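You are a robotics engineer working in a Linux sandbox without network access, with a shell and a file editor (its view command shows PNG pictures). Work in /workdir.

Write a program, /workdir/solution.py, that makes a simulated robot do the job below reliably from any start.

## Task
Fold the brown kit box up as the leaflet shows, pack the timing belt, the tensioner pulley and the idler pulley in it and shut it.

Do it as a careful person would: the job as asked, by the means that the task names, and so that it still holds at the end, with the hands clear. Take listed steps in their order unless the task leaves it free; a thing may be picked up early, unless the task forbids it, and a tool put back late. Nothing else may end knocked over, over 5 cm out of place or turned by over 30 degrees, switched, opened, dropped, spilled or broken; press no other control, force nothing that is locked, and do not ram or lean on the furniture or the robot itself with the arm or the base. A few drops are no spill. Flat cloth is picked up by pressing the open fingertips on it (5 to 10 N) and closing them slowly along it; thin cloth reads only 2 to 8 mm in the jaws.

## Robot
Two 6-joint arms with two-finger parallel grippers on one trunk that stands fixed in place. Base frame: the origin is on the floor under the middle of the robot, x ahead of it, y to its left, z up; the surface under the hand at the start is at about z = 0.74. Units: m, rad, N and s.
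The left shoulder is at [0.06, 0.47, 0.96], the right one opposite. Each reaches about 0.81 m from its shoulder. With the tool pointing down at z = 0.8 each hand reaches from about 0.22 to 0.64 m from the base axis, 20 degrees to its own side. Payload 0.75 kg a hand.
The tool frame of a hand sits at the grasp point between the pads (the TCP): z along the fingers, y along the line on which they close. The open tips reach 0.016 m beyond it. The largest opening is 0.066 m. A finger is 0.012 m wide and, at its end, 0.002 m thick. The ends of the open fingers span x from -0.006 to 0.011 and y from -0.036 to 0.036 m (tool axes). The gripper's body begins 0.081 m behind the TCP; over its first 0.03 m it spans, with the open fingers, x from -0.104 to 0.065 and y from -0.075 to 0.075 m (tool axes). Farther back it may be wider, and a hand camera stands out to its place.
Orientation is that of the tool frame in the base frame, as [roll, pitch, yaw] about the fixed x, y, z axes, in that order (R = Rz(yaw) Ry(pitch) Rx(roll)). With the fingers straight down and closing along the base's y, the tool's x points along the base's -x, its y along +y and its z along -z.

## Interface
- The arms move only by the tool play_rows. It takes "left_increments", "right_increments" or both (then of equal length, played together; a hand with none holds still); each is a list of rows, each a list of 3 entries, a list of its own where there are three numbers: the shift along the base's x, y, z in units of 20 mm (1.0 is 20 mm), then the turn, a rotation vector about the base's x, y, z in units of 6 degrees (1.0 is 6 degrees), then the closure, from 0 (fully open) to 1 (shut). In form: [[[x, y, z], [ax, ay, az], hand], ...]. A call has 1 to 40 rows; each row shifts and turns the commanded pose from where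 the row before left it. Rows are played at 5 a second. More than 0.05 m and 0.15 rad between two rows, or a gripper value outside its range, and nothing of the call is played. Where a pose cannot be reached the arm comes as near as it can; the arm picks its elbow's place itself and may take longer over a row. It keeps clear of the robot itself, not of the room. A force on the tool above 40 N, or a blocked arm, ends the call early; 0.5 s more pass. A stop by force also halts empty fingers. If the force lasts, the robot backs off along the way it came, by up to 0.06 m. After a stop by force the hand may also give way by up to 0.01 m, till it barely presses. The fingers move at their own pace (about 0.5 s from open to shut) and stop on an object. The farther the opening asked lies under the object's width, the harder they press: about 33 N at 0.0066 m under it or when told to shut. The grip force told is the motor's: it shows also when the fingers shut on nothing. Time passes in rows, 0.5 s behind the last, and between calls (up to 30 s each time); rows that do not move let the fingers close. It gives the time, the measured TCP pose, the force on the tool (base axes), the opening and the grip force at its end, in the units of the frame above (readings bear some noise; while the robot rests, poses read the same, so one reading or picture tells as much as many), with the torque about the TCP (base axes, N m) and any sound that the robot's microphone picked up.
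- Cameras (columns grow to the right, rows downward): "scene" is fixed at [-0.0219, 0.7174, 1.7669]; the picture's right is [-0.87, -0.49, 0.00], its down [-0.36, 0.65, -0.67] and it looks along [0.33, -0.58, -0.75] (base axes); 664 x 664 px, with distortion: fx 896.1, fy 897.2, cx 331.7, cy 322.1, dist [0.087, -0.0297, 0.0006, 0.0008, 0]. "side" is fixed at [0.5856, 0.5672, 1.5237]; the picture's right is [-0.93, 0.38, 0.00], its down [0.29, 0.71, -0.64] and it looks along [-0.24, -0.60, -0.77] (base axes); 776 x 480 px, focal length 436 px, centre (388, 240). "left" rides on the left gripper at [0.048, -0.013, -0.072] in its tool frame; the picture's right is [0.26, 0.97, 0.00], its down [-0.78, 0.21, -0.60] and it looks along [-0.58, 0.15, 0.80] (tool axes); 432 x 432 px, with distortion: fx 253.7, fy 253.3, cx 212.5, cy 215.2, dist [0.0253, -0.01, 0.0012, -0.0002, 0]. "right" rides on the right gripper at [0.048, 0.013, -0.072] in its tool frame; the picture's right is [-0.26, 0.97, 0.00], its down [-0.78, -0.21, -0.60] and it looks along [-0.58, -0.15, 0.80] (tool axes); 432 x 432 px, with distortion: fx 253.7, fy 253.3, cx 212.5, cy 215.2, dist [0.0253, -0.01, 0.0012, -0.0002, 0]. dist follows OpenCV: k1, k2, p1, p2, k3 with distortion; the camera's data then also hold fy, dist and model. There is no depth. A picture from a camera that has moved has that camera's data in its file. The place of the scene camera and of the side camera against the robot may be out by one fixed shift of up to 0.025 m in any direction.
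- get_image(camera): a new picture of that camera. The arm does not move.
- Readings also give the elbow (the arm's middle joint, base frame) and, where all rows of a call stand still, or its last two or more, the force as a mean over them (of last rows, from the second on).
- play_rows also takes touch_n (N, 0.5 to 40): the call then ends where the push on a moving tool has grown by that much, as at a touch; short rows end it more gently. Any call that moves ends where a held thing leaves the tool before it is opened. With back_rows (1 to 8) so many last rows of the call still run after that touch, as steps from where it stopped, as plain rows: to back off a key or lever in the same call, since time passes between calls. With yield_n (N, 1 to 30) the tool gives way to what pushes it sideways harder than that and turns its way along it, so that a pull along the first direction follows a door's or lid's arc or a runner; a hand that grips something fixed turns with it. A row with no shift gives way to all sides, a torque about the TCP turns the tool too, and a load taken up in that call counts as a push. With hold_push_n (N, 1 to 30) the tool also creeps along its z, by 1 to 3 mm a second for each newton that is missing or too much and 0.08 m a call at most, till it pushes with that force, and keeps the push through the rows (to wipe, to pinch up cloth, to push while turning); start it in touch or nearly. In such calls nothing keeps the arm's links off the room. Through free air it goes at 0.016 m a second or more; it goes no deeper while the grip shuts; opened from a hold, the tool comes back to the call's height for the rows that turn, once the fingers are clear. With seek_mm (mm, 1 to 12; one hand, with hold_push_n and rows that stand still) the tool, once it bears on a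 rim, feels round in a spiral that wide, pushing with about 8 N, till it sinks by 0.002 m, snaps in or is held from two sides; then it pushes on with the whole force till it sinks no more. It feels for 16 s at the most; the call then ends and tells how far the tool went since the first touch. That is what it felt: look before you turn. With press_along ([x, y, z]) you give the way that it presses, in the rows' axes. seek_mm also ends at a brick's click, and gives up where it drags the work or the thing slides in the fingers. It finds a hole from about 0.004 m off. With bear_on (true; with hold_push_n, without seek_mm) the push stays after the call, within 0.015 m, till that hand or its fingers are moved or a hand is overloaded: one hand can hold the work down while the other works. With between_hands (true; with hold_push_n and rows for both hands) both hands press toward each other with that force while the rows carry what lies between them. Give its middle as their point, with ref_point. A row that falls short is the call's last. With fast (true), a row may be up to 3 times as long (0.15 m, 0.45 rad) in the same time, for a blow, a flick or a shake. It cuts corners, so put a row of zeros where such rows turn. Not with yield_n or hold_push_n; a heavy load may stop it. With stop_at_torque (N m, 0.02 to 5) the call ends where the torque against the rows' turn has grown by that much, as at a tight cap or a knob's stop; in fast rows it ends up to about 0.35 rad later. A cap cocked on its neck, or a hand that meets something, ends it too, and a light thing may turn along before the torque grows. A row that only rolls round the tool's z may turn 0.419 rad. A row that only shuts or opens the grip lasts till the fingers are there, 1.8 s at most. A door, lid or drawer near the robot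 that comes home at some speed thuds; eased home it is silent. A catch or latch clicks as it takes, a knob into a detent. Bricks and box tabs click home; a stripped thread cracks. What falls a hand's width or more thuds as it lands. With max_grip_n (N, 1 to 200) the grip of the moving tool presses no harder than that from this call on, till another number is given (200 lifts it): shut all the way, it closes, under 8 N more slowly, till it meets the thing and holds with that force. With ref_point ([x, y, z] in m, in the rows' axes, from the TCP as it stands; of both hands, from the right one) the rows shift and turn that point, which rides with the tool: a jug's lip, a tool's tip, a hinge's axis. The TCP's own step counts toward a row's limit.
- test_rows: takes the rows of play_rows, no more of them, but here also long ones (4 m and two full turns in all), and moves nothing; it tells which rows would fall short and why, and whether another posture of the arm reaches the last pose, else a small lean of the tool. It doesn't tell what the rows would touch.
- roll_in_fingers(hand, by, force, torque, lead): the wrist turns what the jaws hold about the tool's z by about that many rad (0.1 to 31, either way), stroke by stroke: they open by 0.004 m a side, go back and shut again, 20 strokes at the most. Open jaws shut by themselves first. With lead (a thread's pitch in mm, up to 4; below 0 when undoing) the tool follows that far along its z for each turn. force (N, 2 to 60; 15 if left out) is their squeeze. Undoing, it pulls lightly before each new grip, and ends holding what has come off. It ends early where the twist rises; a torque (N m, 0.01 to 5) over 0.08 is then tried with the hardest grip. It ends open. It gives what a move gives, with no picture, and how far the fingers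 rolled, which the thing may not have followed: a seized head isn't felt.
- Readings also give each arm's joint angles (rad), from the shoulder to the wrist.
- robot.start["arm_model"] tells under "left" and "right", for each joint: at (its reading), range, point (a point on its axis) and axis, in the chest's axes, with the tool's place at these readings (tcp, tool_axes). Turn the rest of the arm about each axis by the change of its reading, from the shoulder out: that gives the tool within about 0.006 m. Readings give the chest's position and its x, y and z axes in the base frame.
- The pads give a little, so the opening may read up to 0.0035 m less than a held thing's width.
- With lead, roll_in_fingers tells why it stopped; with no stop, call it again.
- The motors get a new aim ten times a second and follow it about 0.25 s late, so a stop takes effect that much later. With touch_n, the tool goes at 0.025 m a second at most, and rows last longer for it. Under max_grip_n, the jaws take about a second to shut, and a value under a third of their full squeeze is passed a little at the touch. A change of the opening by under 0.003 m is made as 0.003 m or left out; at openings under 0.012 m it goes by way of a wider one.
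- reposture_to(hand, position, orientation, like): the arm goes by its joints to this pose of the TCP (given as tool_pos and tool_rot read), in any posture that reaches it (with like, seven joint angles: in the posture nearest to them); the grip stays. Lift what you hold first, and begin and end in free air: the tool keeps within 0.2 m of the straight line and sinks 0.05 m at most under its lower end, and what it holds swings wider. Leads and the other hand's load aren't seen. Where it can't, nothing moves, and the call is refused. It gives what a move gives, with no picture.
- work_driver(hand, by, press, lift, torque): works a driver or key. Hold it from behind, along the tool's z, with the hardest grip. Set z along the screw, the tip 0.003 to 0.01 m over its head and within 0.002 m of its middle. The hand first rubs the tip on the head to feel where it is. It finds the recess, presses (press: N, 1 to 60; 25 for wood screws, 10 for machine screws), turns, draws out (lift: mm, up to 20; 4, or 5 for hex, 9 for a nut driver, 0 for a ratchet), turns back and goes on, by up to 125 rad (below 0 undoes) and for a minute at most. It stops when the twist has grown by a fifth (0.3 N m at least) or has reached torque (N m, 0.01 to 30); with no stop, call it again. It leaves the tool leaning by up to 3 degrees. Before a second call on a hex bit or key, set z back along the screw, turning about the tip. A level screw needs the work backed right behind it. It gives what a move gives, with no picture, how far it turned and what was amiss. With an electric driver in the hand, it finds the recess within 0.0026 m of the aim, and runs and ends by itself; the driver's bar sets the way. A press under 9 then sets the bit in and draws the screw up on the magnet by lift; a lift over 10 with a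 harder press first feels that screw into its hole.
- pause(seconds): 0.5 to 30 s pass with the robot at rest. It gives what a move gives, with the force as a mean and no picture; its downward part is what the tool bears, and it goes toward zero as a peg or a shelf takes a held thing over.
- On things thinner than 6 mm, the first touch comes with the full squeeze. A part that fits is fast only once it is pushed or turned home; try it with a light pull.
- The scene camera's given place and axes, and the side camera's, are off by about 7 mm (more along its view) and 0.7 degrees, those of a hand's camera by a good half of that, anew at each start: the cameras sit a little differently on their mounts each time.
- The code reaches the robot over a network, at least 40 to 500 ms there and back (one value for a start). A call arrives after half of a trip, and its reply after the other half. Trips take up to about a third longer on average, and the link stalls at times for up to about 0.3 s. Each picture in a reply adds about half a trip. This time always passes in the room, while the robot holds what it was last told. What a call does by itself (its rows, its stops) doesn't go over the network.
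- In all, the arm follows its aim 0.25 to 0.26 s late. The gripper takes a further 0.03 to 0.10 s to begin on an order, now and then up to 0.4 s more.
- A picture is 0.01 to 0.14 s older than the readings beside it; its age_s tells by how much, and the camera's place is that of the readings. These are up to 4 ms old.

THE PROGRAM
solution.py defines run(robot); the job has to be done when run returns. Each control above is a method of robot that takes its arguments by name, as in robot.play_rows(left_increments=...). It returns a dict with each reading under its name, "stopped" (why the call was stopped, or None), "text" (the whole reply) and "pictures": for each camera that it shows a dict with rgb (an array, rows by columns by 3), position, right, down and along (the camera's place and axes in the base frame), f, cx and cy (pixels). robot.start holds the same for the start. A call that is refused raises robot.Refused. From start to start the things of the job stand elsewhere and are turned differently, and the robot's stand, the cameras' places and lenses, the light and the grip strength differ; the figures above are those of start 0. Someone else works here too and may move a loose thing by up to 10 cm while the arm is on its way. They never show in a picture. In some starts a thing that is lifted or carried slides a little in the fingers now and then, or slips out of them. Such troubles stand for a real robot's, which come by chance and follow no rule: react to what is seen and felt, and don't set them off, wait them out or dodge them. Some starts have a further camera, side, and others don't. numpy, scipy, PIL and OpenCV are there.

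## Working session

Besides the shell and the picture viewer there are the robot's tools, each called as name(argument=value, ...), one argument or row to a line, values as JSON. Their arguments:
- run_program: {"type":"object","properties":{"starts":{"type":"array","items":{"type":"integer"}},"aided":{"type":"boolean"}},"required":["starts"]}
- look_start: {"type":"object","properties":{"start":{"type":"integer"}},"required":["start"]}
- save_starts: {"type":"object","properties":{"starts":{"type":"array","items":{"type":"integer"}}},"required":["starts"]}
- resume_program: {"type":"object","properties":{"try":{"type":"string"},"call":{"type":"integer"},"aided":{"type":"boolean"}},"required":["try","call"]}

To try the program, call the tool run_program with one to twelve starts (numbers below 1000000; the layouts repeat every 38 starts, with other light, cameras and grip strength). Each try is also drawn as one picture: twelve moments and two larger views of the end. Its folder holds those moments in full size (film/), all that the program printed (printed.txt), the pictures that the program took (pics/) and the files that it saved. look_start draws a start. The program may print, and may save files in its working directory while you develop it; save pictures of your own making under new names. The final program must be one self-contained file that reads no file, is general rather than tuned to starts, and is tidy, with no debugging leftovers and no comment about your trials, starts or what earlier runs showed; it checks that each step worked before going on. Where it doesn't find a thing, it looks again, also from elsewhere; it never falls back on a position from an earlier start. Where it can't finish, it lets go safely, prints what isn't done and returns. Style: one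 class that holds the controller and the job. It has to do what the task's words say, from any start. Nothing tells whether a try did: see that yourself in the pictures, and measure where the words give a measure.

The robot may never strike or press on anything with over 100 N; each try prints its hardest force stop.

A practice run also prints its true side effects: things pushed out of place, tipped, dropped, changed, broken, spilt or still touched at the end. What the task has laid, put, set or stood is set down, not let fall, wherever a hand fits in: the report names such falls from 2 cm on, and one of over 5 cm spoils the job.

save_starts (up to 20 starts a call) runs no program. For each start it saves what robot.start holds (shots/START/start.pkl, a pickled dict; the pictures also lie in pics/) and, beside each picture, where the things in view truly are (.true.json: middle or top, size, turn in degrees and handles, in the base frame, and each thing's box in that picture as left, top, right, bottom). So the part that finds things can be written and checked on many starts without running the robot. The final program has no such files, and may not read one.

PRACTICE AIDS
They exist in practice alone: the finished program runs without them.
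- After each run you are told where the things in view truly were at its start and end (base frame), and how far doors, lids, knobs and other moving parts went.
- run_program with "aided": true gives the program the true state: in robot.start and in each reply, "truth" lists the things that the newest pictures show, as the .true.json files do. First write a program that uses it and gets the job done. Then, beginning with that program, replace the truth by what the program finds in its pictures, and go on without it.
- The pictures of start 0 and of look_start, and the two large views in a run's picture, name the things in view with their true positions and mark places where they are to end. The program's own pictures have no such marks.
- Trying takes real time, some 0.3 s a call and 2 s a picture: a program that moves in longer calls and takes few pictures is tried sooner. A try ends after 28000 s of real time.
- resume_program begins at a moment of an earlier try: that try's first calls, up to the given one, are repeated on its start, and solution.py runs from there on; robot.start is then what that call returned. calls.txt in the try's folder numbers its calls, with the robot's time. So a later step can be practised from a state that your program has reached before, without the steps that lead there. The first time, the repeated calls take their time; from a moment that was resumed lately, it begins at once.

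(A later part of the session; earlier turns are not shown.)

run_program(
  starts=[1000,1001,1002,1003,1004,1005,1006,1007,1008,1009,1010,1011],
  aided=false,
)

```text
start 1000: the program ran to its end; ended at 1072 s after 499 calls; force stops 0; side effects: none; picture: runs/083_start1000/film.png
truly, at the start (base frame, m): brown kit box middle [0.428, -0.091, 0.741], turned 8.0 degrees; timing belt middle [0.449, 0.417, 0.751], turned -124.0 degrees; brown kit box inside top [0.428, -0.09, 0.743], turned 8.0 degrees; tensioner pulley middle [0.518, -0.346, 0.751], turned 107.0 degrees; idler pulley middle [0.482, -0.466, 0.751], turned -140.0 degrees; brown kit box left back ear middle [0.293, 0.006, 0.741], turned to 0.0 degrees (shut 90.0, open 0.0); brown kit box back wall middle [0.412, 0.023, 0.741], turned to -0.0 degrees (shut 90.0, open 0.0); brown kit box left lid wing middle [0.287, 0.121, 0.741], turned to 0.0 degrees (shut 90.0, open 0.0); brown kit box lid middle [0.397, 0.133, 0.741], turned to 0.0 degrees (shut 90.0, open 0.0); brown kit box inner wall middle [0.452, -0.26, 0.741], turned to 0.0 degrees (shut 90.0, open 0.0); brown kit box wall top middle [0.448, -0.233, 0.741], turned to -0.0 degrees (shut 90.0, open 0.0); brown kit box left side middle [0.309, -0.108, 0.741], turned to 0.0 degrees (shut 90.0, open 0.0); brown kit box front wall middle [0.444, -0.206, 0.741], turned to -0.0 degrees (shut 90.0, open 0.0); brown kit box left front ear middle [0.325, -0.224, 0.741], turned to -0.0 degrees (shut 90.0, open 0.0); brown kit box right back ear middle [0.532, 0.039, 0.741], turned to 0.0 degrees (shut 90.0, open 0.0); brown kit box right lid wing middle [0.506, 0.151, 0.741], turned to 0.0 degrees (shut 90.0, open 0.0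)
truly, at the end (base frame, m): brown kit box wall top middle [0.39, -0.084, 0.79], turned to 82.9 degrees (shut 90.0, open 0.0); brown kit box lid flap middle [0.39, -0.076, 0.769], turned to 86.9 degrees (shut 90.0, open 0.0); brown kit box front wall middle [0.39, -0.087, 0.766], turned to 89.4 degrees (shut 90.0, open 0.0); brown kit box inner wall middle [0.39, -0.08, 0.767], turned to 96.2 degrees (shut 90.0, open 0.0); brown kit box lid middle [0.394, 0.012, 0.789], turned to 92.7 degrees (shut 90.0, open 0.0); brown kit box left lid wing middle [0.303, 0.012, 0.771], turned to 93.0 degrees (shut 90.0, open 0.0); brown kit box left side middle [0.297, 0.009, 0.766], turned to 90.0 degrees (shut 90.0, open 0.0); brown kit box right lid wing middle [0.484, 0.005, 0.771], turned to 94.1 degrees (shut 90.0, open 0.0); brown kit box right side middle [0.49, 0.0, 0.766], turned to 89.5 degrees (shut 90.0, open 0.0); brown kit box back wall middle [0.397, 0.097, 0.766], turned to 87.4 degrees (shut 90.0, open 0.0); box leaflet middle [0.705, 0.013, 0.873], turned -90.0 degrees
truly, parts that move: brown kit box left back ear turns from 90 (shut) to 0 (open) degrees: 0 at the start, -74 to 146.6 on the way, 89.4 at the end; brown kit box back wall turns from 90 (shut) to 0 (open) degrees: -0 at the start, -0.5 to 90.5 on the way, 87.4 at the end; brown kit box left lid wing turns from 90 (shut) to 0 (open) degrees: 0 at the start, 0 to 158.1 on the way, 93 at the end; brown kit box lid turns from 90 (shut) to 0 (open) degrees: 0 at the start, -1.1 to 92.7 on the way, 92.7 at the end; brown kit box inner wall turns from 90 (shut) to 0 (open) degrees: 0 at the start, 0 to 109.4 on the way, 96.2 at the end; brown kit box wall top turns from 90 (shut) to 0 (open) degrees: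 -0 at the start, -0 to 98.3 on the way, 82.9 at the end; brown kit box left side turns from 90 (shut) to 0 (open) degrees: 0 at the start, 0 to 159.4 on the way, 90 at the end; brown kit box front wall turns from 90 (shut) to 0 (open) degrees: -0 at the start, -0 to 90.6 on the way, 89.4 at the end
The box is folded, packed and shut.

start 1001: the program ran to its end; ended at 1152 s after 526 calls; force stops 0; side effects: none; picture: runs/083_start1001/film.png
truly, at the start (base frame, m): brown kit box middle [0.397, -0.019, 0.741], turned -2.0 degrees; timing belt middle [0.386, 0.394, 0.752], turned -81.0 degrees; brown kit box inside top [0.397, -0.017, 0.743], turned -2.0 degrees; tensioner pulley middle [0.565, -0.297, 0.751], turned 34.0 degrees; idler pulley middle [0.375, -0.354, 0.751], turned 100.0 degrees; brown kit box inner wall middle [0.392, -0.189, 0.741], turned to 0.0 degrees (shut 90.0, open 0.0); brown kit box wall top middle [0.392, -0.162, 0.741], turned to 0.0 degrees (shut 90.0, open 0.0); brown kit box front wall middle [0.393, -0.135, 0.741], turned to -0.0 degrees (shut 90.0, open 0.0); brown kit box right front ear middle [0.514, -0.14, 0.741], turned to -0.0 degrees (shut 90.0, open 0.0); brown kit box left back ear middle [0.28, 0.1, 0.741], turned to 0.0 degrees (shut 90.0, open 0.0); brown kit box back wall middle [0.4, 0.097, 0.741], turned to -0.0 degrees (shut 90.0, open 0.0); brown kit box left lid wing middle [0.293, 0.214, 0.741], turned to 0.0 degrees (shut 90.0, open 0.0); brown kit box lid middle [0.403, 0.207, 0.741], turned to -0.0 degrees (shut 90.0, open 0.0); brown kit box left front ear middle [0.273, -0.133, 0.741], turned to 0.0 degrees (shut 90.0, open 0.0); brown kit box left side middle [0.276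, -0.015, 0.741], turned to 0.0 degrees (shut 90.0, open 0.0); brown kit box right side middle [0.517, -0.022, 0.741], turned to -0.0 degrees (shut 90.0, open 0.0)
truly, at the end (base frame, m): brown kit box wall top middle [0.396, -0.085, 0.79], turned to 81.6 degrees (shut 90.0, open 0.0); brown kit box front wall middle [0.395, -0.089, 0.766], turned to 89.5 degrees (shut 90.0, open 0.0); brown kit box inner wall middle [0.396, -0.081, 0.767], turned to 97.4 degrees (shut 90.0, open 0.0); brown kit box lid flap middle [0.396, -0.078, 0.765], turned to 88.8 degrees (shut 90.0, open 0.0); brown kit box lid middle [0.398, 0.008, 0.787], turned to 91.4 degrees (shut 90.0, open 0.0); brown kit box left lid wing middle [0.308, 0.008, 0.769], turned to 94.6 degrees (shut 90.0, open 0.0); brown kit box left side middle [0.302, 0.006, 0.766], turned to 90.1 degrees (shut 90.0, open 0.0); brown kit box right lid wing middle [0.49, 0.003, 0.769], turned to 91.1 degrees (shut 90.0, open 0.0); brown kit box right side middle [0.495, 0.001, 0.766], turned to 89.3 degrees (shut 90.0, open 0.0); brown kit box back wall middle [0.401, 0.095, 0.766], turned to 90.0 degrees (shut 90.0, open 0.0); box leaflet middle [0.733, 0.003, 0.873], turned -94.0 degrees
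truly, parts that move: brown kit box inner wall turns from 90 (shut) to 0 (open) degrees: 0 at the start, 0 to 109.2 on the way, 97.4 at the end; brown kit box wall top turns from 90 (shut) to 0 (open) degrees: 0 at the start, 0 to 98.3 on the way, 81.6 at the end; brown kit box front wall turns from 90 (shut) to 0 (open) degrees: -0 at the start, -0 to 90.6 on the way, 89.5 at the end; brown kit box right front ear turns from 90 (shut) to 0 (open) degrees: -0 at the start, -24.4 to 139.3 on the way, 89.6 at the end; brown kit box left back ear turns from 90 (shut) to 0 (open) degrees: 0 at the start, -76.5 to 144.9 on the way, 89.6 at the end; brown kit box back wall turns from 90 (shut) to 0 (open) degrees: -0 at the start, -0.6 to 90.5 on the way, 90 at the end; brown kit box left lid wing turns from 90 (shut) to 0 (open) degrees: 0 at the start, -0.6 to 161 on the way, 94.6 at the end; brown kit box lid turns from 90 (shut) to 0 (open) degrees: -0 at the start, -1.1 to 91.4 on the way, 91.4 at the end
The box is folded, packed and shut.

start 1002: the program ran to its end; ended at 1189 s after 502 calls; force stops 0; side effects: none; picture: runs/083_start1002/film.png
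truly, at the start (base frame, m): brown kit box middle [0.427, -0.13, 0.741], turned -1.0 degrees; timing belt middle [0.65, 0.316, 0.751], turned 164.0 degrees; brown kit box inside top [0.428, -0.128, 0.743], turned -1.0 degrees; tensioner pulley middle [0.504, -0.461, 0.751], turned -132.0 degrees; idler pulley middle [0.365, -0.394, 0.751], turned 67.0 degrees; brown kit box inner wall middle [0.426, -0.3, 0.741], turned to 0.0 degrees (shut 90.0, open 0.0); brown kit box wall top middle [0.426, -0.273, 0.741], turned to -0.0 degrees (shut 90.0, open 0.0); brown kit box left lid wing middle [0.319, 0.101, 0.741], turned to 0.0 degrees (shut 90.0, open 0.0); brown kit box left back ear middle [0.308, -0.013, 0.741], turned to 0.0 degrees (shut 90.0, open 0.0); brown kit box front wall middle [0.426, -0.246, 0.741], turned to -0.0 degrees (shut 90.0, open 0.0); brown kit box lid middle [0.43, 0.096, 0.741], turned to 0.0 degrees (shut 90.0, open 0.0); brown kit box back wall middle [0.429, -0.014, 0.741], turned to -0.0 degrees (shut 90.0, open 0.0); brown kit box left front ear middle [0.306, -0.246, 0.741], turned to -0.0 degrees (shut 90.0, open 0.0); brown kit box lid flap middle [0.431, 0.202, 0.741], turned to 0.0 degrees (shut 90.0, open 0.0); brown kit box right front ear middle [0.547, -0.248, 0.741], turned to -0.0 degrees (shut 90.0, open 0.0); brown kit box left side middle [0.307, -0.129, 0.741], turned to 0.0 degrees (shut 90.0, open 0.0)
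truly, at the end (base frame, m): brown kit box wall top middle [0.397, -0.09, 0.79], turned to 81.3 degrees (shut 90.0, open 0.0); brown kit box front wall middle [0.397, -0.093, 0.766], turned to 89.5 degrees (shut 90.0, open 0.0); brown kit box inner wall middle [0.397, -0.086, 0.767], turned to 97.7 degrees (shut 90.0, open 0.0); brown kit box lid middle [0.403, 0.003, 0.787], turned to 91.6 degrees (shut 90.0, open 0.0); brown kit box left lid wing middle [0.312, 0.006, 0.768], turned to 93.7 degrees (shut 90.0, open 0.0); brown kit box left side middle [0.306, 0.004, 0.766], turned to 90.3 degrees (shut 90.0, open 0.0); brown kit box right lid wing middle [0.494, -0.005, 0.768], turned to 91.0 degrees (shut 90.0, open 0.0); brown kit box right side middle [0.499, -0.007, 0.766], turned to 89.3 degrees (shut 90.0, open 0.0); brown kit box back wall middle [0.408, 0.09, 0.766], turned to 90.0 degrees (shut 90.0, open 0.0); box leaflet middle [0.784, -0.021, 0.873], turned -101.0 degrees
truly, parts that move: brown kit box inner wall turns from 90 (shut) to 0 (open) degrees: 0 at the start, 0 to 109.3 on the way, 97.7 at the end; brown kit box wall top turns from 90 (shut) to 0 (open) degrees: -0 at the start, -0 to 97.7 on the way, 81.3 at the end; brown kit box left lid wing turns from 90 (shut) to 0 (open) degrees: 0 at the start, -0.2 to 159.8 on the way, 93.7 at the end; brown kit box left back ear turns from 90 (shut) to 0 (open) degrees: 0 at the start, -78.5 to 146.6 on the way, 89.6 at the end; brown kit box front wall turns from 90 (shut) to 0 (open) degrees: -0 at the start, -0 to 90.4 on the way, 89.5 at the end; brown kit box lid turns from 90 (shut) to 0 (open) degrees: 0 at the start, -1.2 to 91.6 on the way, 91.6 at the end; brown kit box back wall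 turns from 90 (shut) to 0 (open) degrees: -0 at the start, -0.7 to 90.5 on the way, 90 at the end; brown kit box left front ear turns from 90 (shut) to 0 (open) degrees: -0 at the start, -78.6 to 139.1 on the way, 89.6 at the end
The box is folded, packed and shut.

start 1003: the program ran to its end; ended at 1201 s after 497 calls; force stops 0; side effects: none; picture: runs/083_start1003/film.png
truly, at the start (base frame, m): brown kit box middle [0.397, -0.103, 0.741], turned 10.0 degrees; timing belt middle [0.491, 0.392, 0.751], turned -40.0 degrees; brown kit box inside top [0.397, -0.101, 0.743], turned 10.0 degrees; tensioner pulley middle [0.565, -0.469, 0.751], turned 73.0 degrees; idler pulley middle [0.461, -0.386, 0.751], turned 86.0 degrees; brown kit box inner wall middle [0.426, -0.27, 0.741], turned to 0.0 degrees (shut 90.0, open 0.0); brown kit box wall top middle [0.421, -0.244, 0.741], turned to -0.0 degrees (shut 90.0, open 0.0); brown kit box front wall middle [0.417, -0.217, 0.741], turned to -0.0 degrees (shut 90.0, open 0.0); brown kit box left front ear middle [0.298, -0.239, 0.741], turned to -0.0 degrees (shut 90.0, open 0.0); brown kit box right front ear middle [0.536, -0.198, 0.741], turned to -0.0 degrees (shut 90.0, open 0.0); brown kit box left back ear middle [0.259, -0.01, 0.741], turned to 0.0 degrees (shut 90.0, open 0.0); brown kit box left lid wing middle [0.249, 0.104, 0.741], turned to 0.0 degrees (shut 90.0, open 0.0); brown kit box back wall middle [0.377, 0.011, 0.741], turned to -0.0 degrees (shut 90.0, open 0.0); brown kit box lid middle [0.358, 0.12, 0.741], turned to 0.0 degrees (shut 90.0, open 0.0); brown kit box left side middle [0.278, -0.123, 0.741], turned to 0.0 degrees (shut 90.0, open 0.0); brown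 kit box right side middle [0.516, -0.082, 0.741], turned to 0.0 degrees (shut 90.0, open 0.0)
truly, at the end (base frame, m): brown kit box wall top middle [0.392, -0.081, 0.79], turned to 81.5 degrees (shut 90.0, open 0.0); brown kit box front wall middle [0.392, -0.084, 0.766], turned to 89.5 degrees (shut 90.0, open 0.0); brown kit box inner wall middle [0.392, -0.077, 0.767], turned to 97.5 degrees (shut 90.0, open 0.0); brown kit box lid middle [0.395, 0.012, 0.786], turned to 92.2 degrees (shut 90.0, open 0.0); brown kit box left lid wing middle [0.305, 0.013, 0.767], turned to 94.6 degrees (shut 90.0, open 0.0); brown kit box left side middle [0.299, 0.01, 0.766], turned to 90.4 degrees (shut 90.0, open 0.0); brown kit box right lid wing middle [0.486, 0.007, 0.767], turned to 91.9 degrees (shut 90.0, open 0.0); brown kit box right side middle [0.492, 0.004, 0.766], turned to 89.4 degrees (shut 90.0, open 0.0); brown kit box back wall middle [0.398, 0.099, 0.766], turned to 90.0 degrees (shut 90.0, open 0.0); box leaflet middle [0.73, -0.036, 0.873], turned -84.0 degrees
truly, parts that move: brown kit box inner wall turns from 90 (shut) to 0 (open) degrees: 0 at the start, 0 to 109.6 on the way, 97.5 at the end; brown kit box wall top turns from 90 (shut) to 0 (open) degrees: -0 at the start, -0 to 98.3 on the way, 81.5 at the end; brown kit box front wall turns from 90 (shut) to 0 (open) degrees: -0 at the start, -0 to 90.6 on the way, 89.5 at the end; brown kit box left front ear turns from 90 (shut) to 0 (open) degrees: -0 at the start, -78.9 to 140 on the way, 89.6 at the end; brown kit box right front ear turns from 90 (shut) to 0 (open) degrees: -0 at the start, -22.7 to 140 on the way, 89.6 at the end; brown kit box left back ear turns from 90 (shut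) to 0 (open) degrees: 0 at the start, -78.9 to 146.3 on the way, 89.6 at the end; brown kit box left lid wing turns from 90 (shut) to 0 (open) degrees: 0 at the start, -0.6 to 160.2 on the way, 94.6 at the end; brown kit box back wall turns from 90 (shut) to 0 (open) degrees: -0 at the start, -0.4 to 90.5 on the way, 90 at the end
The box is folded, packed and shut.

start 1004: the program ran to its end; ended at 1227 s after 552 calls; force stops 0; side effects: none; picture: runs/083_start1004/film.png
truly, at the start (base frame, m): brown kit box middle [0.386, -0.24, 0.741], turned -2.0 degrees; timing belt middle [0.342, 0.301, 0.751], turned -8.0 degrees; brown kit box inside top [0.386, -0.238, 0.743], turned -2.0 degrees; tensioner pulley middle [0.61, -0.498, 0.751], turned -176.0 degrees; idler pulley middle [0.335, -0.484, 0.751], turned 49.0 degrees; brown kit box left lid wing middle [0.285, -0.006, 0.741], turned to 0.0 degrees (shut 90.0, open 0.0); brown kit box left back ear middle [0.27, -0.12, 0.741], turned to 0.0 degrees (shut 90.0, open 0.0); brown kit box lid middle [0.395, -0.014, 0.741], turned to 0.0 degrees (shut 90.0, open 0.0); brown kit box back wall middle [0.39, -0.124, 0.741], turned to -0.0 degrees (shut 90.0, open 0.0); brown kit box lid flap middle [0.399, 0.092, 0.741], turned to 0.0 degrees (shut 90.0, open 0.0); brown kit box left side middle [0.265, -0.235, 0.741], turned to 0.0 degrees (shut 90.0, open 0.0); brown kit box inner wall middle [0.378, -0.41, 0.741], turned to 0.0 degrees (shut 90.0, open 0.0); brown kit box left front ear middle [0.26, -0.352, 0.741], turned to -0.0 degrees (shut 90.0, open 0.0); brown kit box wall top middle [0.38, -0.383, 0.741], turned to -0.0 degrees (shut 90.0, open 0.0); brown kit box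 front wall middle [0.381, -0.356, 0.741], turned to -0.0 degrees (shut 90.0, open 0.0); brown kit box right lid wing middle [0.506, -0.015, 0.741], turned to 0.0 degrees (shut 90.0, open 0.0)
truly, at the end (base frame, m): brown kit box wall top middle [0.396, -0.079, 0.79], turned to 82.3 degrees (shut 90.0, open 0.0); brown kit box front wall middle [0.396, -0.083, 0.766], turned to 89.5 degrees (shut 90.0, open 0.0); brown kit box inner wall middle [0.396, -0.076, 0.767], turned to 96.8 degrees (shut 90.0, open 0.0); brown kit box lid flap middle [0.397, -0.071, 0.765], turned to 85.5 degrees (shut 90.0, open 0.0); brown kit box lid middle [0.4, 0.016, 0.787], turned to 94.2 degrees (shut 90.0, open 0.0); brown kit box left lid wing middle [0.31, 0.017, 0.768], turned to 94.2 degrees (shut 90.0, open 0.0); brown kit box left side middle [0.304, 0.013, 0.766], turned to 90.4 degrees (shut 90.0, open 0.0); brown kit box right lid wing middle [0.491, 0.01, 0.768], turned to 93.3 degrees (shut 90.0, open 0.0); brown kit box right side middle [0.497, 0.005, 0.766], turned to 89.7 degrees (shut 90.0, open 0.0); brown kit box back wall middle [0.404, 0.102, 0.766], turned to 87.5 degrees (shut 90.0, open 0.0); brown kit box left back ear middle [0.335, 0.1, 0.765], turned to 89.4 degrees (shut 90.0, open 0.0); box leaflet middle [0.739, -0.11, 0.873], turned -99.0 degrees
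truly, parts that move: brown kit box left lid wing turns from 90 (shut) to 0 (open) degrees: 0 at the start, 0 to 159.5 on the way, 94.2 at the end; brown kit box left back ear turns from 90 (shut) to 0 (open) degrees: 0 at the start, -76.9 to 148 on the way, 89.4 at the end; brown kit box lid turns from 90 (shut) to 0 (open) degrees: 0 at the start, -1.1 to 94.2 on the way, 94.2 at the end; brown kit box back wall turns from 90 (shut) to 0 (open) degrees: -0 at the start, -0.6 to 90.5 on the way, 87.5 at the end; brown kit box lid flap turns from 90 (shut) to 0 (open) degrees: 0 at the start, -2.9 to 112.2 on the way, 85.5 at the end; brown kit box left side turns from 90 (shut) to 0 (open) degrees: 0 at the start, 0 to 160.3 on the way, 90.4 at the end; brown kit box inner wall turns from 90 (shut) to 0 (open) degrees: 0 at the start, 0 to 109.2 on the way, 96.8 at the end; brown kit box left front ear turns from 90 (shut) to 0 (open) degrees: -0 at the start, -77 to 139.3 on the way, 89.6 at the end
Trouble on the way to clear the bench: the timing belt is no longer where it was.
The box is folded, packed and shut.

start 1005: the program ran to its end; ended at 1115 s after 521 calls; force stops 0; side effects: none; picture: runs/083_start1005/film.png
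truly, at the start (base frame, m): brown kit box middle [0.411, -0.035, 0.741], turned -3.0 degrees; timing belt middle [0.411, 0.461, 0.751], turned -74.0 degrees; brown kit box inside top [0.411, -0.033, 0.743], turned -3.0 degrees; tensioner pulley middle [0.44, -0.447, 0.751], turned -109.0 degrees; idler pulley middle [0.462, -0.324, 0.751], turned -73.0 degrees; brown kit box inner wall middle [0.402, -0.205, 0.741], turned to 0.0 degrees (shut 90.0, open 0.0); brown kit box wall top middle [0.403, -0.178, 0.741], turned to -0.0 degrees (shut 90.0, open 0.0); brown kit box front wall middle [0.405, -0.151, 0.741], turned to -0.0 degrees (shut 90.0, open 0.0); brown kit box left front ear middle [0.284, -0.146, 0.741], turned to -0.0 degrees (shut 90.0, open 0.0); brown kit box left back ear middle [0.296, 0.086, 0.741], turned to 0.0 degrees (shut 90.0, open 0.0); brown kit box left side middle [0.29, -0.029, 0.741], turned to 0.0 degrees (shut 90.0, open 0.0); brown kit box back wall middle [0.416, 0.081, 0.741], turned to -0.0 degrees (shut 90.0, open 0.0); brown kit box right front ear middle [0.525, -0.158, 0.741], turned to -0.0 degrees (shut 90.0, open 0.0); brown kit box left lid wing middle [0.311, 0.2, 0.741], turned to 0.0 degrees (shut 90.0, open 0.0); brown kit box lid middle [0.422, 0.191, 0.741], turned to 0.0 degrees (shut 90.0, open 0.0); brown kit box right side middle [0.531, -0.041, 0.741], turned to 0.0 degrees (shut 90.0, open 0.0)
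truly, at the end (base frame, m): brown kit box middle [0.397, 0.005, 0.741], turned -2.0 degrees; brown kit box wall top middle [0.394, -0.083, 0.79], turned to 81.6 degrees (shut 90.0, open 0.0); brown kit box front wall middle [0.394, -0.087, 0.766], turned to 89.5 degrees (shut 90.0, open 0.0); brown kit box inner wall middle [0.394, -0.079, 0.767], turned to 97.4 degrees (shut 90.0, open 0.0); brown kit box lid flap middle [0.394, -0.076, 0.768], turned to 89.6 degrees (shut 90.0, open 0.0); brown kit box lid middle [0.397, 0.01, 0.789], turned to 90.6 degrees (shut 90.0, open 0.0); brown kit box left lid wing middle [0.307, 0.011, 0.77], turned to 93.8 degrees (shut 90.0, open 0.0); brown kit box left side middle [0.301, 0.009, 0.766], turned to 90.4 degrees (shut 90.0, open 0.0); brown kit box right lid wing middle [0.489, 0.004, 0.77], turned to 91.8 degrees (shut 90.0, open 0.0); brown kit box right side middle [0.494, 0.002, 0.766], turned to 89.2 degrees (shut 90.0, open 0.0); brown kit box back wall middle [0.401, 0.097, 0.766], turned to 90.0 degrees (shut 90.0, open 0.0); box leaflet middle [0.711, -0.051, 0.873], turned -92.0 degrees
truly, parts that move: brown kit box inner wall turns from 90 (shut) to 0 (open) degrees: 0 at the start, 0 to 109.1 on the way, 97.4 at the end; brown kit box wall top turns from 90 (shut) to 0 (open) degrees: -0 at the start, -0 to 98.3 on the way, 81.6 at the end; brown kit box front wall turns from 90 (shut) to 0 (open) degrees: -0 at the start, -0 to 90.6 on the way, 89.5 at the end; brown kit box left front ear turns from 90 (shut) to 0 (open) degrees: -0 at the start, -72.4 to 139.9 on the way, 89.6 at the end; brown kit box left back ear turns from 90 (shut) to 0 (open) degrees: 0 at the start, -72.4 to 146 on the way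, 89.6 at the end; brown kit box left side turns from 90 (shut) to 0 (open) degrees: 0 at the start, 0 to 158.9 on the way, 90.4 at the end; brown kit box back wall turns from 90 (shut) to 0 (open) degrees: -0 at the start, -0.7 to 90.5 on the way, 90 at the end; brown kit box right front ear turns from 90 (shut) to 0 (open) degrees: -0 at the start, -28.2 to 139.3 on the way, 89.6 at the end
Trouble on the way to pack the tensioner pulley: the tensioner pulley isn't in the jaws.
The box is folded, packed and shut.

start 1006: the program ran to its end; ended at 1215 s after 552 calls; force stops 0; side effects: none; picture: runs/083_start1006/film.png
truly, at the start (base frame, m): brown kit box middle [0.412, -0.082, 0.741], turned 38.0 degrees; timing belt middle [0.585, 0.3, 0.751], turned 87.0 degrees; brown kit box inside top [0.411, -0.081, 0.743], turned 38.0 degrees; tensioner pulley middle [0.631, -0.323, 0.751], turned -107.0 degrees; idler pulley middle [0.438, -0.425, 0.751], turned -75.0 degrees; brown kit box back wall middle [0.341, 0.009, 0.741], turned to -0.0 degrees (shut 90.0, open 0.0); brown kit box lid middle [0.273, 0.096, 0.741], turned to -0.0 degrees (shut 90.0, open 0.0); brown kit box right back ear middle [0.436, 0.083, 0.741], turned to 0.0 degrees (shut 90.0, open 0.0); brown kit box left front ear middle [0.389, -0.249, 0.741], turned to -0.0 degrees (shut 90.0, open 0.0); brown kit box right lid wing middle [0.358, 0.167, 0.741], turned to 0.0 degrees (shut 90.0, open 0.0); brown kit box inner wall middle [0.517, -0.217, 0.741], turned to -0.0 degrees (shut 90.0, open 0.0); brown kit box left back ear middle [0.246, -0.066, 0.741], turned to 0.0 degrees (shut 90.0, open 0.0); brown kit box wall top middle [0.5, -0.195, 0.741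], turned to -0.0 degrees (shut 90.0, open 0.0); brown kit box left lid wing middle [0.184, 0.03, 0.741], turned to 0.0 degrees (shut 90.0, open 0.0); brown kit box right side middle [0.507, -0.008, 0.741], turned to 0.0 degrees (shut 90.0, open 0.0); brown kit box front wall middle [0.483, -0.174, 0.741], turned to -0.0 degrees (shut 90.0, open 0.0)
truly, at the end (base frame, m): brown kit box wall top middle [0.4, -0.08, 0.79], turned to 81.5 degrees (shut 90.0, open 0.0); brown kit box front wall middle [0.4, -0.084, 0.766], turned to 89.5 degrees (shut 90.0, open 0.0); brown kit box inner wall middle [0.4, -0.077, 0.767], turned to 97.5 degrees (shut 90.0, open 0.0); brown kit box lid middle [0.402, 0.013, 0.787], turned to 91.7 degrees (shut 90.0, open 0.0); brown kit box left lid wing middle [0.312, 0.013, 0.768], turned to 94.5 degrees (shut 90.0, open 0.0); brown kit box left side middle [0.306, 0.011, 0.766], turned to 90.4 degrees (shut 90.0, open 0.0); brown kit box right lid wing middle [0.494, 0.008, 0.768], turned to 90.2 degrees (shut 90.0, open 0.0); brown kit box right side middle [0.499, 0.005, 0.766], turned to 89.3 degrees (shut 90.0, open 0.0); brown kit box back wall middle [0.405, 0.1, 0.766], turned to 90.0 degrees (shut 90.0, open 0.0); box leaflet middle [0.748, -0.021, 0.873], turned -96.0 degrees
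truly, parts that move: brown kit box back wall turns from 90 (shut) to 0 (open) degrees: -0 at the start, -0.9 to 90.5 on the way, 90 at the end; brown kit box lid turns from 90 (shut) to 0 (open) degrees: -0 at the start, -1.1 to 91.7 on the way, 91.7 at the end; brown kit box right back ear turns from 90 (shut) to 0 (open) degrees: 0 at the start, -16.6 to 149.9 on the way, 89.6 at the end; brown kit box left front ear turns from 90 (shut) to 0 (open) degrees: -0 at the start, -76.7 to 140.6 on the way, 89.6 at the end; brown kit box right lid wing turns from 90 (shut) to 0 (open) degrees: 0 at the start, 0 to 152.2 on the way, 90.2 at the end; brown kit box inner wall turns from 90 (shut) to 0 (open) degrees: -0 at the start, -0 to 109.4 on the way, 97.5 at the end; brown kit box left back ear turns from 90 (shut) to 0 (open) degrees: 0 at the start, -76.7 to 147.3 on the way, 89.6 at the end; brown kit box wall top turns from 90 (shut) to 0 (open) degrees: -0 at the start, -0 to 98.1 on the way, 81.5 at the end
The box is folded, packed and shut.

start 1007: the program ran to its end; ended at 1117 s after 510 calls; force stops 0; side effects: none; picture: runs/083_start1007/film.png
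truly, at the start (base frame, m): brown kit box middle [0.462, -0.157, 0.741], turned 17.0 degrees; timing belt middle [0.388, 0.336, 0.751], turned -96.0 degrees; brown kit box inside top [0.462, -0.156, 0.743], turned 17.0 degrees; tensioner pulley middle [0.451, -0.527, 0.751], turned 162.0 degrees; idler pulley middle [0.349, -0.403, 0.751], turned 151.0 degrees; brown kit box left lid wing middle [0.289, 0.029, 0.741], turned to 0.0 degrees (shut 90.0, open 0.0); brown kit box left back ear middle [0.313, -0.083, 0.741], turned to 0.0 degrees (shut 90.0, open 0.0); brown kit box lid middle [0.396, 0.059, 0.741], turned to 0.0 degrees (shut 90.0, open 0.0); brown kit box back wall middle [0.428, -0.047, 0.741], turned to -0.0 degrees (shut 90.0, open 0.0); brown kit box lid flap middle [0.364, 0.16, 0.741], turned to 0.0 degrees (shut 90.0, open 0.0); brown kit box left side middle [0.347, -0.193, 0.741], turned to 0.0 degrees (shut 90.0, open 0.0); brown kit box left front ear middle [0.382, -0.305, 0.741], turned to -0.0 degrees (shut 90.0, open 0.0); brown kit box right lid wing middle [0.5, 0.095, 0.741], turned to 0.0 degrees (shut 90.0, open 0.0); brown kit box inner wall middle [0.513, -0.32, 0.741], turned to 0.0 degrees (shut 90.0, open 0.0); brown kit box wall top middle [0.505, -0.294, 0.741], turned to -0.0 degrees (shut 90.0, open 0.0); brown kit box right back ear middle [0.543, -0.012, 0.741], turned to 0.0 degrees (shut 90.0, open 0.0)
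truly, at the end (base frame, m): brown kit box wall top middle [0.397, -0.08, 0.79], turned to 82.5 degrees (shut 90.0, open 0.0); brown kit box front wall middle [0.397, -0.083, 0.766], turned to 89.4 degrees (shut 90.0, open 0.0); brown kit box inner wall middle [0.397, -0.076, 0.767], turned to 96.6 degrees (shut 90.0, open 0.0); brown kit box lid flap middle [0.397, -0.072, 0.765], turned to 88.7 degrees (shut 90.0, open 0.0); brown kit box lid middle [0.4, 0.014, 0.787], turned to 91.5 degrees (shut 90.0, open 0.0); brown kit box left lid wing middle [0.31, 0.014, 0.768], turned to 94.8 degrees (shut 90.0, open 0.0); brown kit box left side middle [0.304, 0.012, 0.766], turned to 90.4 degrees (shut 90.0, open 0.0); brown kit box right lid wing middle [0.493, 0.008, 0.768], turned to 88.6 degrees (shut 90.0, open 0.0); brown kit box right side middle [0.497, 0.005, 0.766], turned to 89.3 degrees (shut 90.0, open 0.0); brown kit box back wall middle [0.404, 0.1, 0.766], turned to 90.0 degrees (shut 90.0, open 0.0); box leaflet middle [0.74, -0.072, 0.873], turned -80.0 degrees
truly, parts that move: brown kit box left lid wing turns from 90 (shut) to 0 (open) degrees: 0 at the start, 0 to 161.4 on the way, 94.8 at the end; brown kit box left back ear turns from 90 (shut) to 0 (open) degrees: 0 at the start, -77.5 to 148.7 on the way, 89.6 at the end; brown kit box lid turns from 90 (shut) to 0 (open) degrees: 0 at the start, -1.1 to 91.5 on the way, 91.5 at the end; brown kit box back wall turns from 90 (shut) to 0 (open) degrees: -0 at the start, -0.4 to 90.5 on the way, 90 at the end; brown kit box lid flap turns from 90 (shut) to 0 (open) degrees: 0 at the start, -1.9 to 112.7 on the way, 88.7 at the end; brown kit box left side turns from 90 (shut) to 0 (open)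 degrees: 0 at the start, 0 to 160.5 on the way, 90.4 at the end; brown kit box left front ear turns from 90 (shut) to 0 (open) degrees: -0 at the start, -77.6 to 140.3 on the way, 89.6 at the end; brown kit box right lid wing turns from 90 (shut) to 0 (open) degrees: 0 at the start, -0.2 to 149.5 on the way, 88.6 at the end
The box is folded, packed and shut.

start 1008: the program ran to its end; ended at 1494 s after 630 calls; force stops 0; side effects: none; picture: runs/083_start1008/film.png
truly, at the start (base frame, m): brown kit box middle [0.397, 0.009, 0.741], turned 24.0 degrees; timing belt middle [0.632, 0.473, 0.751], turned -92.0 degrees; brown kit box inside top [0.396, 0.01, 0.743], turned 24.0 degrees; tensioner pulley middle [0.557, -0.3, 0.751], turned -161.0 degrees; idler pulley middle [0.369, -0.287, 0.751], turned -12.0 degrees; brown kit box left front ear middle [0.334, -0.147, 0.741], turned to -0.0 degrees (shut 90.0, open 0.0); brown kit box inner wall middle [0.466, -0.147, 0.741], turned to 0.0 degrees (shut 90.0, open 0.0); brown kit box wall top middle [0.455, -0.122, 0.741], turned to -0.0 degrees (shut 90.0, open 0.0); brown kit box front wall middle [0.444, -0.097, 0.741], turned to -0.0 degrees (shut 90.0, open 0.0); brown kit box back wall middle [0.35, 0.115, 0.741], turned to -0.0 degrees (shut 90.0, open 0.0); brown kit box lid middle [0.305, 0.216, 0.741], turned to -0.0 degrees (shut 90.0, open 0.0); brown kit box left side middle [0.287, -0.04, 0.741], turned to 0.0 degrees (shut 90.0, open 0.0); brown kit box left back ear middle [0.24, 0.065, 0.741], turned to 0.0 degrees (shut 90.0, open 0.0); brown kit box left lid wing middle [0.203, 0.174, 0.741], turned to 0.0 degrees (shut 90.0, open 0.0); brown kit box right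 back ear middle [0.461, 0.163, 0.741], turned to 0.0 degrees (shut 90.0, open 0.0); brown kit box right lid wing middle [0.405, 0.263, 0.741], turned to 0.0 degrees (shut 90.0, open 0.0)
truly, at the end (base frame, m): brown kit box middle [0.415, 0.022, 0.741], turned -3.0 degrees; timing belt middle [0.417, 0.058, 0.754], turned 177.0 degrees; brown kit box inside top [0.415, 0.024, 0.743], turned -3.0 degrees; tensioner pulley middle [0.37, -0.005, 0.754], turned -100.0 degrees; idler pulley middle [0.45, -0.01, 0.754], turned 34.0 degrees; brown kit box lid middle [0.419, 0.124, 0.863], turned to 53.4 degrees (shut 90.0, open 0.0); brown kit box left lid wing middle [0.327, 0.109, 0.861], turned to 91.9 degrees (shut 90.0, open 0.0); brown kit box lid flap middle [0.418, 0.09, 0.961], turned to 27.0 degrees (shut 90.0, open 0.0); brown kit box left back ear middle [0.349, 0.115, 0.765], turned to 87.1 degrees (shut 90.0, open 0.0); brown kit box back wall middle [0.42, 0.129, 0.76], turned to 50.3 degrees (shut 90.0, open 0.0); brown kit box right lid wing middle [0.51, 0.1, 0.861], turned to 90.1 degrees (shut 90.0, open 0.0); brown kit box wall top middle [0.411, -0.067, 0.79], turned to 83.2 degrees (shut 90.0, open 0.0); brown kit box right back ear middle [0.489, 0.108, 0.766], turned to 88.1 degrees (shut 90.0, open 0.0)
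truly, parts that move: brown kit box left front ear turns from 90 (shut) to 0 (open) degrees: -0 at the start, -77.4 to 139.3 on the way, 89.6 at the end; brown kit box inner wall turns from 90 (shut) to 0 (open) degrees: 0 at the start, 0 to 109.7 on the way, 95.9 at the end; brown kit box wall top turns from 90 (shut) to 0 (open) degrees: -0 at the start, -0 to 98.3 on the way, 83.2 at the end; brown kit box front wall turns from 90 (shut) to 0 (open) degrees: -0 at the start, -0 to 90.5 on the way, 89.4 at the end; brown kit box back wall turns from 90 (shut) to 0 (open) degrees: -0 at the start, -0.6 to 90.6 on the way, 50.3 at the end; brown kit box lid turns from 90 (shut) to 0 (open) degrees: -0 at the start, -1.2 to 89.2 on the way, 53.4 at the end; brown kit box left side turns from 90 (shut) to 0 (open) degrees: 0 at the start, 0 to 160.4 on the way, 90.1 at the end; brown kit box left back ear turns from 90 (shut) to 0 (open) degrees: 0 at the start, -77.3 to 146.8 on the way, 87.1 at the end
Gave up: could not shut the lid. Not done: shutting the lid.

start 1009: the program ran to its end; ended at 1147 s after 537 calls; force stops 0; side effects: none; picture: runs/083_start1009/film.png
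truly, at the start (base frame, m): brown kit box middle [0.478, -0.055, 0.741], turned 14.0 degrees; timing belt middle [0.395, 0.34, 0.751], turned -174.0 degrees; brown kit box inside top [0.477, -0.053, 0.743], turned 14.0 degrees; tensioner pulley middle [0.539, -0.335, 0.751], turned 137.0 degrees; idler pulley middle [0.507, -0.5, 0.751], turned 119.0 degrees; brown kit box left back ear middle [0.333, 0.028, 0.741], turned to 0.0 degrees (shut 90.0, open 0.0); brown kit box left lid wing middle [0.315, 0.141, 0.741], turned to 0.0 degrees (shut 90.0, open 0.0); brown kit box back wall middle [0.45, 0.058, 0.741], turned to -0.0 degrees (shut 90.0, open 0.0); brown kit box lid middle [0.423, 0.165, 0.741], turned to 0.0 degrees (shut 90.0, open 0.0); brown kit box left side middle [0.361, -0.084, 0.741], turned to 0.0 degrees (shut 90.0, open 0.0); brown kit box left front ear middle [0.389, -0.198, 0.741], turned to -0.0 degrees (shut 90.0, open 0.0); brown kit box lid flap middle [0.397, 0.268, 0.741], turned to 0.0 degrees (shut 90.0, open 0.0); brown kit box right lid wing middle [0.529, 0.195, 0.741], turned to 0.0 degrees (shut 90.0, open 0.0); brown kit box right back ear middle [0.567, 0.086, 0.741], turned to 0.0 degrees (shut 90.0, open 0.0); brown kit box wall top middle [0.512, -0.193, 0.741], turned to -0.0 degrees (shut 90.0, open 0.0); brown kit box front wall middle [0.506, -0.167, 0.741], turned to -0.0 degrees (shut 90.0, open 0.0)
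truly, at the end (base frame, m): brown kit box middle [0.393, 0.004, 0.741], turned -3.0 degrees; brown kit box wall top middle [0.389, -0.084, 0.79], turned to 81.0 degrees (shut 90.0, open 0.0); brown kit box front wall middle [0.389, -0.087, 0.766], turned to 89.5 degrees (shut 90.0, open 0.0); brown kit box inner wall middle [0.389, -0.08, 0.767], turned to 98.1 degrees (shut 90.0, open 0.0); brown kit box lid flap middle [0.389, -0.076, 0.767], turned to 87.1 degrees (shut 90.0, open 0.0); brown kit box lid middle [0.394, 0.011, 0.788], turned to 92.7 degrees (shut 90.0, open 0.0); brown kit box left lid wing middle [0.303, 0.012, 0.769], turned to 93.6 degrees (shut 90.0, open 0.0); brown kit box left side middle [0.297, 0.009, 0.766], turned to 89.9 degrees (shut 90.0, open 0.0); brown kit box right lid wing middle [0.484, 0.003, 0.769], turned to 93.6 degrees (shut 90.0, open 0.0); brown kit box right side middle [0.49, -0.001, 0.766], turned to 89.3 degrees (shut 90.0, open 0.0); brown kit box back wall middle [0.398, 0.097, 0.766], turned to 88.2 degrees (shut 90.0, open 0.0); box leaflet middle [0.744, 0.029, 0.873], turned -87.0 degrees
truly, parts that move: brown kit box left back ear turns from 90 (shut) to 0 (open) degrees: 0 at the start, -75 to 144.1 on the way, 89.5 at the end; brown kit box left lid wing turns from 90 (shut) to 0 (open) degrees: 0 at the start, 0 to 158.1 on the way, 93.6 at the end; brown kit box back wall turns from 90 (shut) to 0 (open) degrees: -0 at the start, -0.5 to 90.5 on the way, 88.2 at the end; brown kit box lid turns from 90 (shut) to 0 (open) degrees: 0 at the start, -1.1 to 92.7 on the way, 92.7 at the end; brown kit box left side turns from 90 (shut) to 0 (open) degrees: 0 at the start, 0 to 159.7 on the way, 89.9 at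 the end; brown kit box left front ear turns from 90 (shut) to 0 (open) degrees: -0 at the start, -75 to 140.3 on the way, 89.6 at the end; brown kit box lid flap turns from 90 (shut) to 0 (open) degrees: 0 at the start, -2.3 to 111.7 on the way, 87.1 at the end; brown kit box right lid wing turns from 90 (shut) to 0 (open) degrees: 0 at the start, 0 to 158 on the way, 93.6 at the end
The box is folded, packed and shut.

start 1010: the program ran to its end; ended at 1227 s after 500 calls; force stops 0; side effects: none; picture: runs/083_start1010/film.png
truly, at the start (base frame, m): brown kit box middle [0.453, -0.187, 0.741], turned -9.0 degrees; timing belt middle [0.4, 0.347, 0.751], turned 2.0 degrees; brown kit box inside top [0.454, -0.185, 0.743], turned -9.0 degrees; tensioner pulley middle [0.535, -0.458, 0.751], turned 12.0 degrees; idler pulley middle [0.283, -0.369, 0.751], turned -1.0 degrees; brown kit box left back ear middle [0.352, -0.054, 0.741], turned to 0.0 degrees (shut 90.0, open 0.0); brown kit box left lid wing middle [0.38, 0.058, 0.741], turned to 0.0 degrees (shut 90.0, open 0.0); brown kit box left front ear middle [0.316, -0.284, 0.741], turned to -0.0 degrees (shut 90.0, open 0.0); brown kit box wall top middle [0.431, -0.328, 0.741], turned to -0.0 degrees (shut 90.0, open 0.0); brown kit box front wall middle [0.435, -0.301, 0.741], turned to -0.0 degrees (shut 90.0, open 0.0); brown kit box inner wall middle [0.426, -0.354, 0.741], turned to 0.0 degrees (shut 90.0, open 0.0); brown kit box left side middle [0.334, -0.168, 0.741], turned to 0.0 degrees (shut 90.0, open 0.0); brown kit box lid middle [0.489, 0.037, 0.741], turned to 0.0 degrees (shut 90.0, open 0.0); brown kit box back wall middle [0.472, -0.072, 0.741], turned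 to -0.0 degrees (shut 90.0, open 0.0); brown kit box lid flap middle [0.506, 0.142, 0.741], turned to 0.0 degrees (shut 90.0, open 0.0); brown kit box right front ear middle [0.554, -0.321, 0.741], turned to -0.0 degrees (shut 90.0, open 0.0)
truly, at the end (base frame, m): brown kit box wall top middle [0.391, -0.077, 0.79], turned to 81.2 degrees (shut 90.0, open 0.0); brown kit box front wall middle [0.391, -0.08, 0.766], turned to 89.5 degrees (shut 90.0, open 0.0); brown kit box inner wall middle [0.391, -0.073, 0.767], turned to 97.8 degrees (shut 90.0, open 0.0); brown kit box lid middle [0.395, 0.017, 0.787], turned to 91.7 degrees (shut 90.0, open 0.0); brown kit box left lid wing middle [0.304, 0.018, 0.768], turned to 93.6 degrees (shut 90.0, open 0.0); brown kit box left side middle [0.298, 0.016, 0.766], turned to 90.3 degrees (shut 90.0, open 0.0); brown kit box right lid wing middle [0.486, 0.01, 0.768], turned to 91.1 degrees (shut 90.0, open 0.0); brown kit box right side middle [0.491, 0.008, 0.766], turned to 89.3 degrees (shut 90.0, open 0.0); brown kit box back wall middle [0.398, 0.103, 0.766], turned to 89.9 degrees (shut 90.0, open 0.0); box leaflet middle [0.756, -0.052, 0.873], turned -83.0 degrees
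truly, parts that move: brown kit box left back ear turns from 90 (shut) to 0 (open) degrees: 0 at the start, -77.3 to 145.5 on the way, 89.6 at the end; brown kit box left lid wing turns from 90 (shut) to 0 (open) degrees: 0 at the start, -0.5 to 158.2 on the way, 93.6 at the end; brown kit box left front ear turns from 90 (shut) to 0 (open) degrees: -0 at the start, -77.3 to 139.5 on the way, 89.6 at the end; brown kit box wall top turns from 90 (shut) to 0 (open) degrees: -0 at the start, -0 to 98.4 on the way, 81.2 at the end; brown kit box front wall turns from 90 (shut) to 0 (open) degrees: -0 at the start, -0 to 90.6 on the way, 89.5 at the end; brown kit box inner wall turns from 90 (shut) to 0 (open) degrees: 0 at the start, 0 to 109.2 on the way, 97.8 at the end; brown kit box left side turns from 90 (shut) to 0 (open) degrees: 0 at the start, 0 to 160.4 on the way, 90.3 at the end; brown kit box lid turns from 90 (shut) to 0 (open) degrees: 0 at the start, -1.1 to 91.7 on the way, 91.7 at the end
The box is folded, packed and shut.

start 1011: the program ran to its end; ended at 1124 s after 520 calls; force stops 0; side effects: none; picture: runs/083_start1011/film.png
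truly, at the start (base frame, m): brown kit box middle [0.462, -0.088, 0.741], turned 5.0 degrees; timing belt middle [0.468, 0.365, 0.751], turned -163.0 degrees; brown kit box inside top [0.462, -0.086, 0.743], turned 5.0 degrees; tensioner pulley middle [0.52, -0.33, 0.751], turned -45.0 degrees; idler pulley middle [0.64, -0.289, 0.751], turned -43.0 degrees; brown kit box left back ear middle [0.333, 0.017, 0.741], turned to 0.0 degrees (shut 90.0, open 0.0); brown kit box left lid wing middle [0.333, 0.132, 0.741], turned to 0.0 degrees (shut 90.0, open 0.0); brown kit box back wall middle [0.453, 0.028, 0.741], turned to -0.0 degrees (shut 90.0, open 0.0); brown kit box lid middle [0.444, 0.138, 0.741], turned to 0.0 degrees (shut 90.0, open 0.0); brown kit box left side middle [0.342, -0.098, 0.741], turned to 0.0 degrees (shut 90.0, open 0.0); brown kit box left front ear middle [0.352, -0.215, 0.741], turned to -0.0 degrees (shut 90.0, open 0.0); brown kit box lid flap middle [0.435, 0.243, 0.741], turned to 0.0 degrees (shut 90.0, open 0.0); brown kit box front wall middle [0.472, -0.203, 0.741], turned to -0.0 degrees (shut 90.0, open 0.0); brown kit box wall top middle [0.474, -0.231, 0.741], turned to -0.0 degrees (shut 90.0, open 0.0); brown kit box inner wall middle [0.476, -0.257, 0.741], turned to 0.0 degrees (shut 90.0, open 0.0); brown kit box right back ear middle [0.573, 0.037, 0.741], turned to 0.0 degrees (shut 90.0, open 0.0)
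truly, at the end (base frame, m): brown kit box wall top middle [0.389, -0.094, 0.79], turned to 82.0 degrees (shut 90.0, open 0.0); brown kit box front wall middle [0.389, -0.098, 0.766], turned to 89.5 degrees (shut 90.0, open 0.0); brown kit box inner wall middle [0.389, -0.091, 0.767], turned to 97.1 degrees (shut 90.0, open 0.0); brown kit box lid flap middle [0.389, -0.087, 0.766], turned to 88.9 degrees (shut 90.0, open 0.0); brown kit box lid middle [0.394, -0.001, 0.787], turned to 91.3 degrees (shut 90.0, open 0.0); brown kit box left lid wing middle [0.303, 0.001, 0.769], turned to 94.0 degrees (shut 90.0, open 0.0); brown kit box left side middle [0.297, -0.001, 0.766], turned to 90.3 degrees (shut 90.0, open 0.0); brown kit box right lid wing middle [0.486, -0.009, 0.769], turned to 89.0 degrees (shut 90.0, open 0.0); brown kit box right side middle [0.49, -0.011, 0.766], turned to 89.3 degrees (shut 90.0, open 0.0); brown kit box back wall middle [0.398, 0.085, 0.766], turned to 90.0 degrees (shut 90.0, open 0.0)
truly, parts that move: brown kit box left back ear turns from 90 (shut) to 0 (open) degrees: 0 at the start, -77.9 to 145.8 on the way, 89.6 at the end; brown kit box left lid wing turns from 90 (shut) to 0 (open) degrees: 0 at the start, -0.1 to 160.2 on the way, 94 at the end; brown kit box back wall turns from 90 (shut) to 0 (open) degrees: -0 at the start, -0.7 to 90.5 on the way, 90 at the end; brown kit box lid turns from 90 (shut) to 0 (open) degrees: 0 at the start, -1.1 to 91.3 on the way, 91.3 at the end; brown kit box left side turns from 90 (shut) to 0 (open) degrees: 0 at the start, 0 to 160.6 on the way, 90.3 at the end; brown kit box left front ear turns from 90 (shut) to 0 (open) degrees: -0 at the start, -78 to 140.6 on the way,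 89.6 at the end; brown kit box lid flap turns from 90 (shut) to 0 (open) degrees: 0 at the start, -2.3 to 112.6 on the way, 88.9 at the end; brown kit box front wall turns from 90 (shut) to 0 (open) degrees: -0 at the start, -0 to 90.6 on the way, 89.5 at the end
The box is folded, packed and shut.
```

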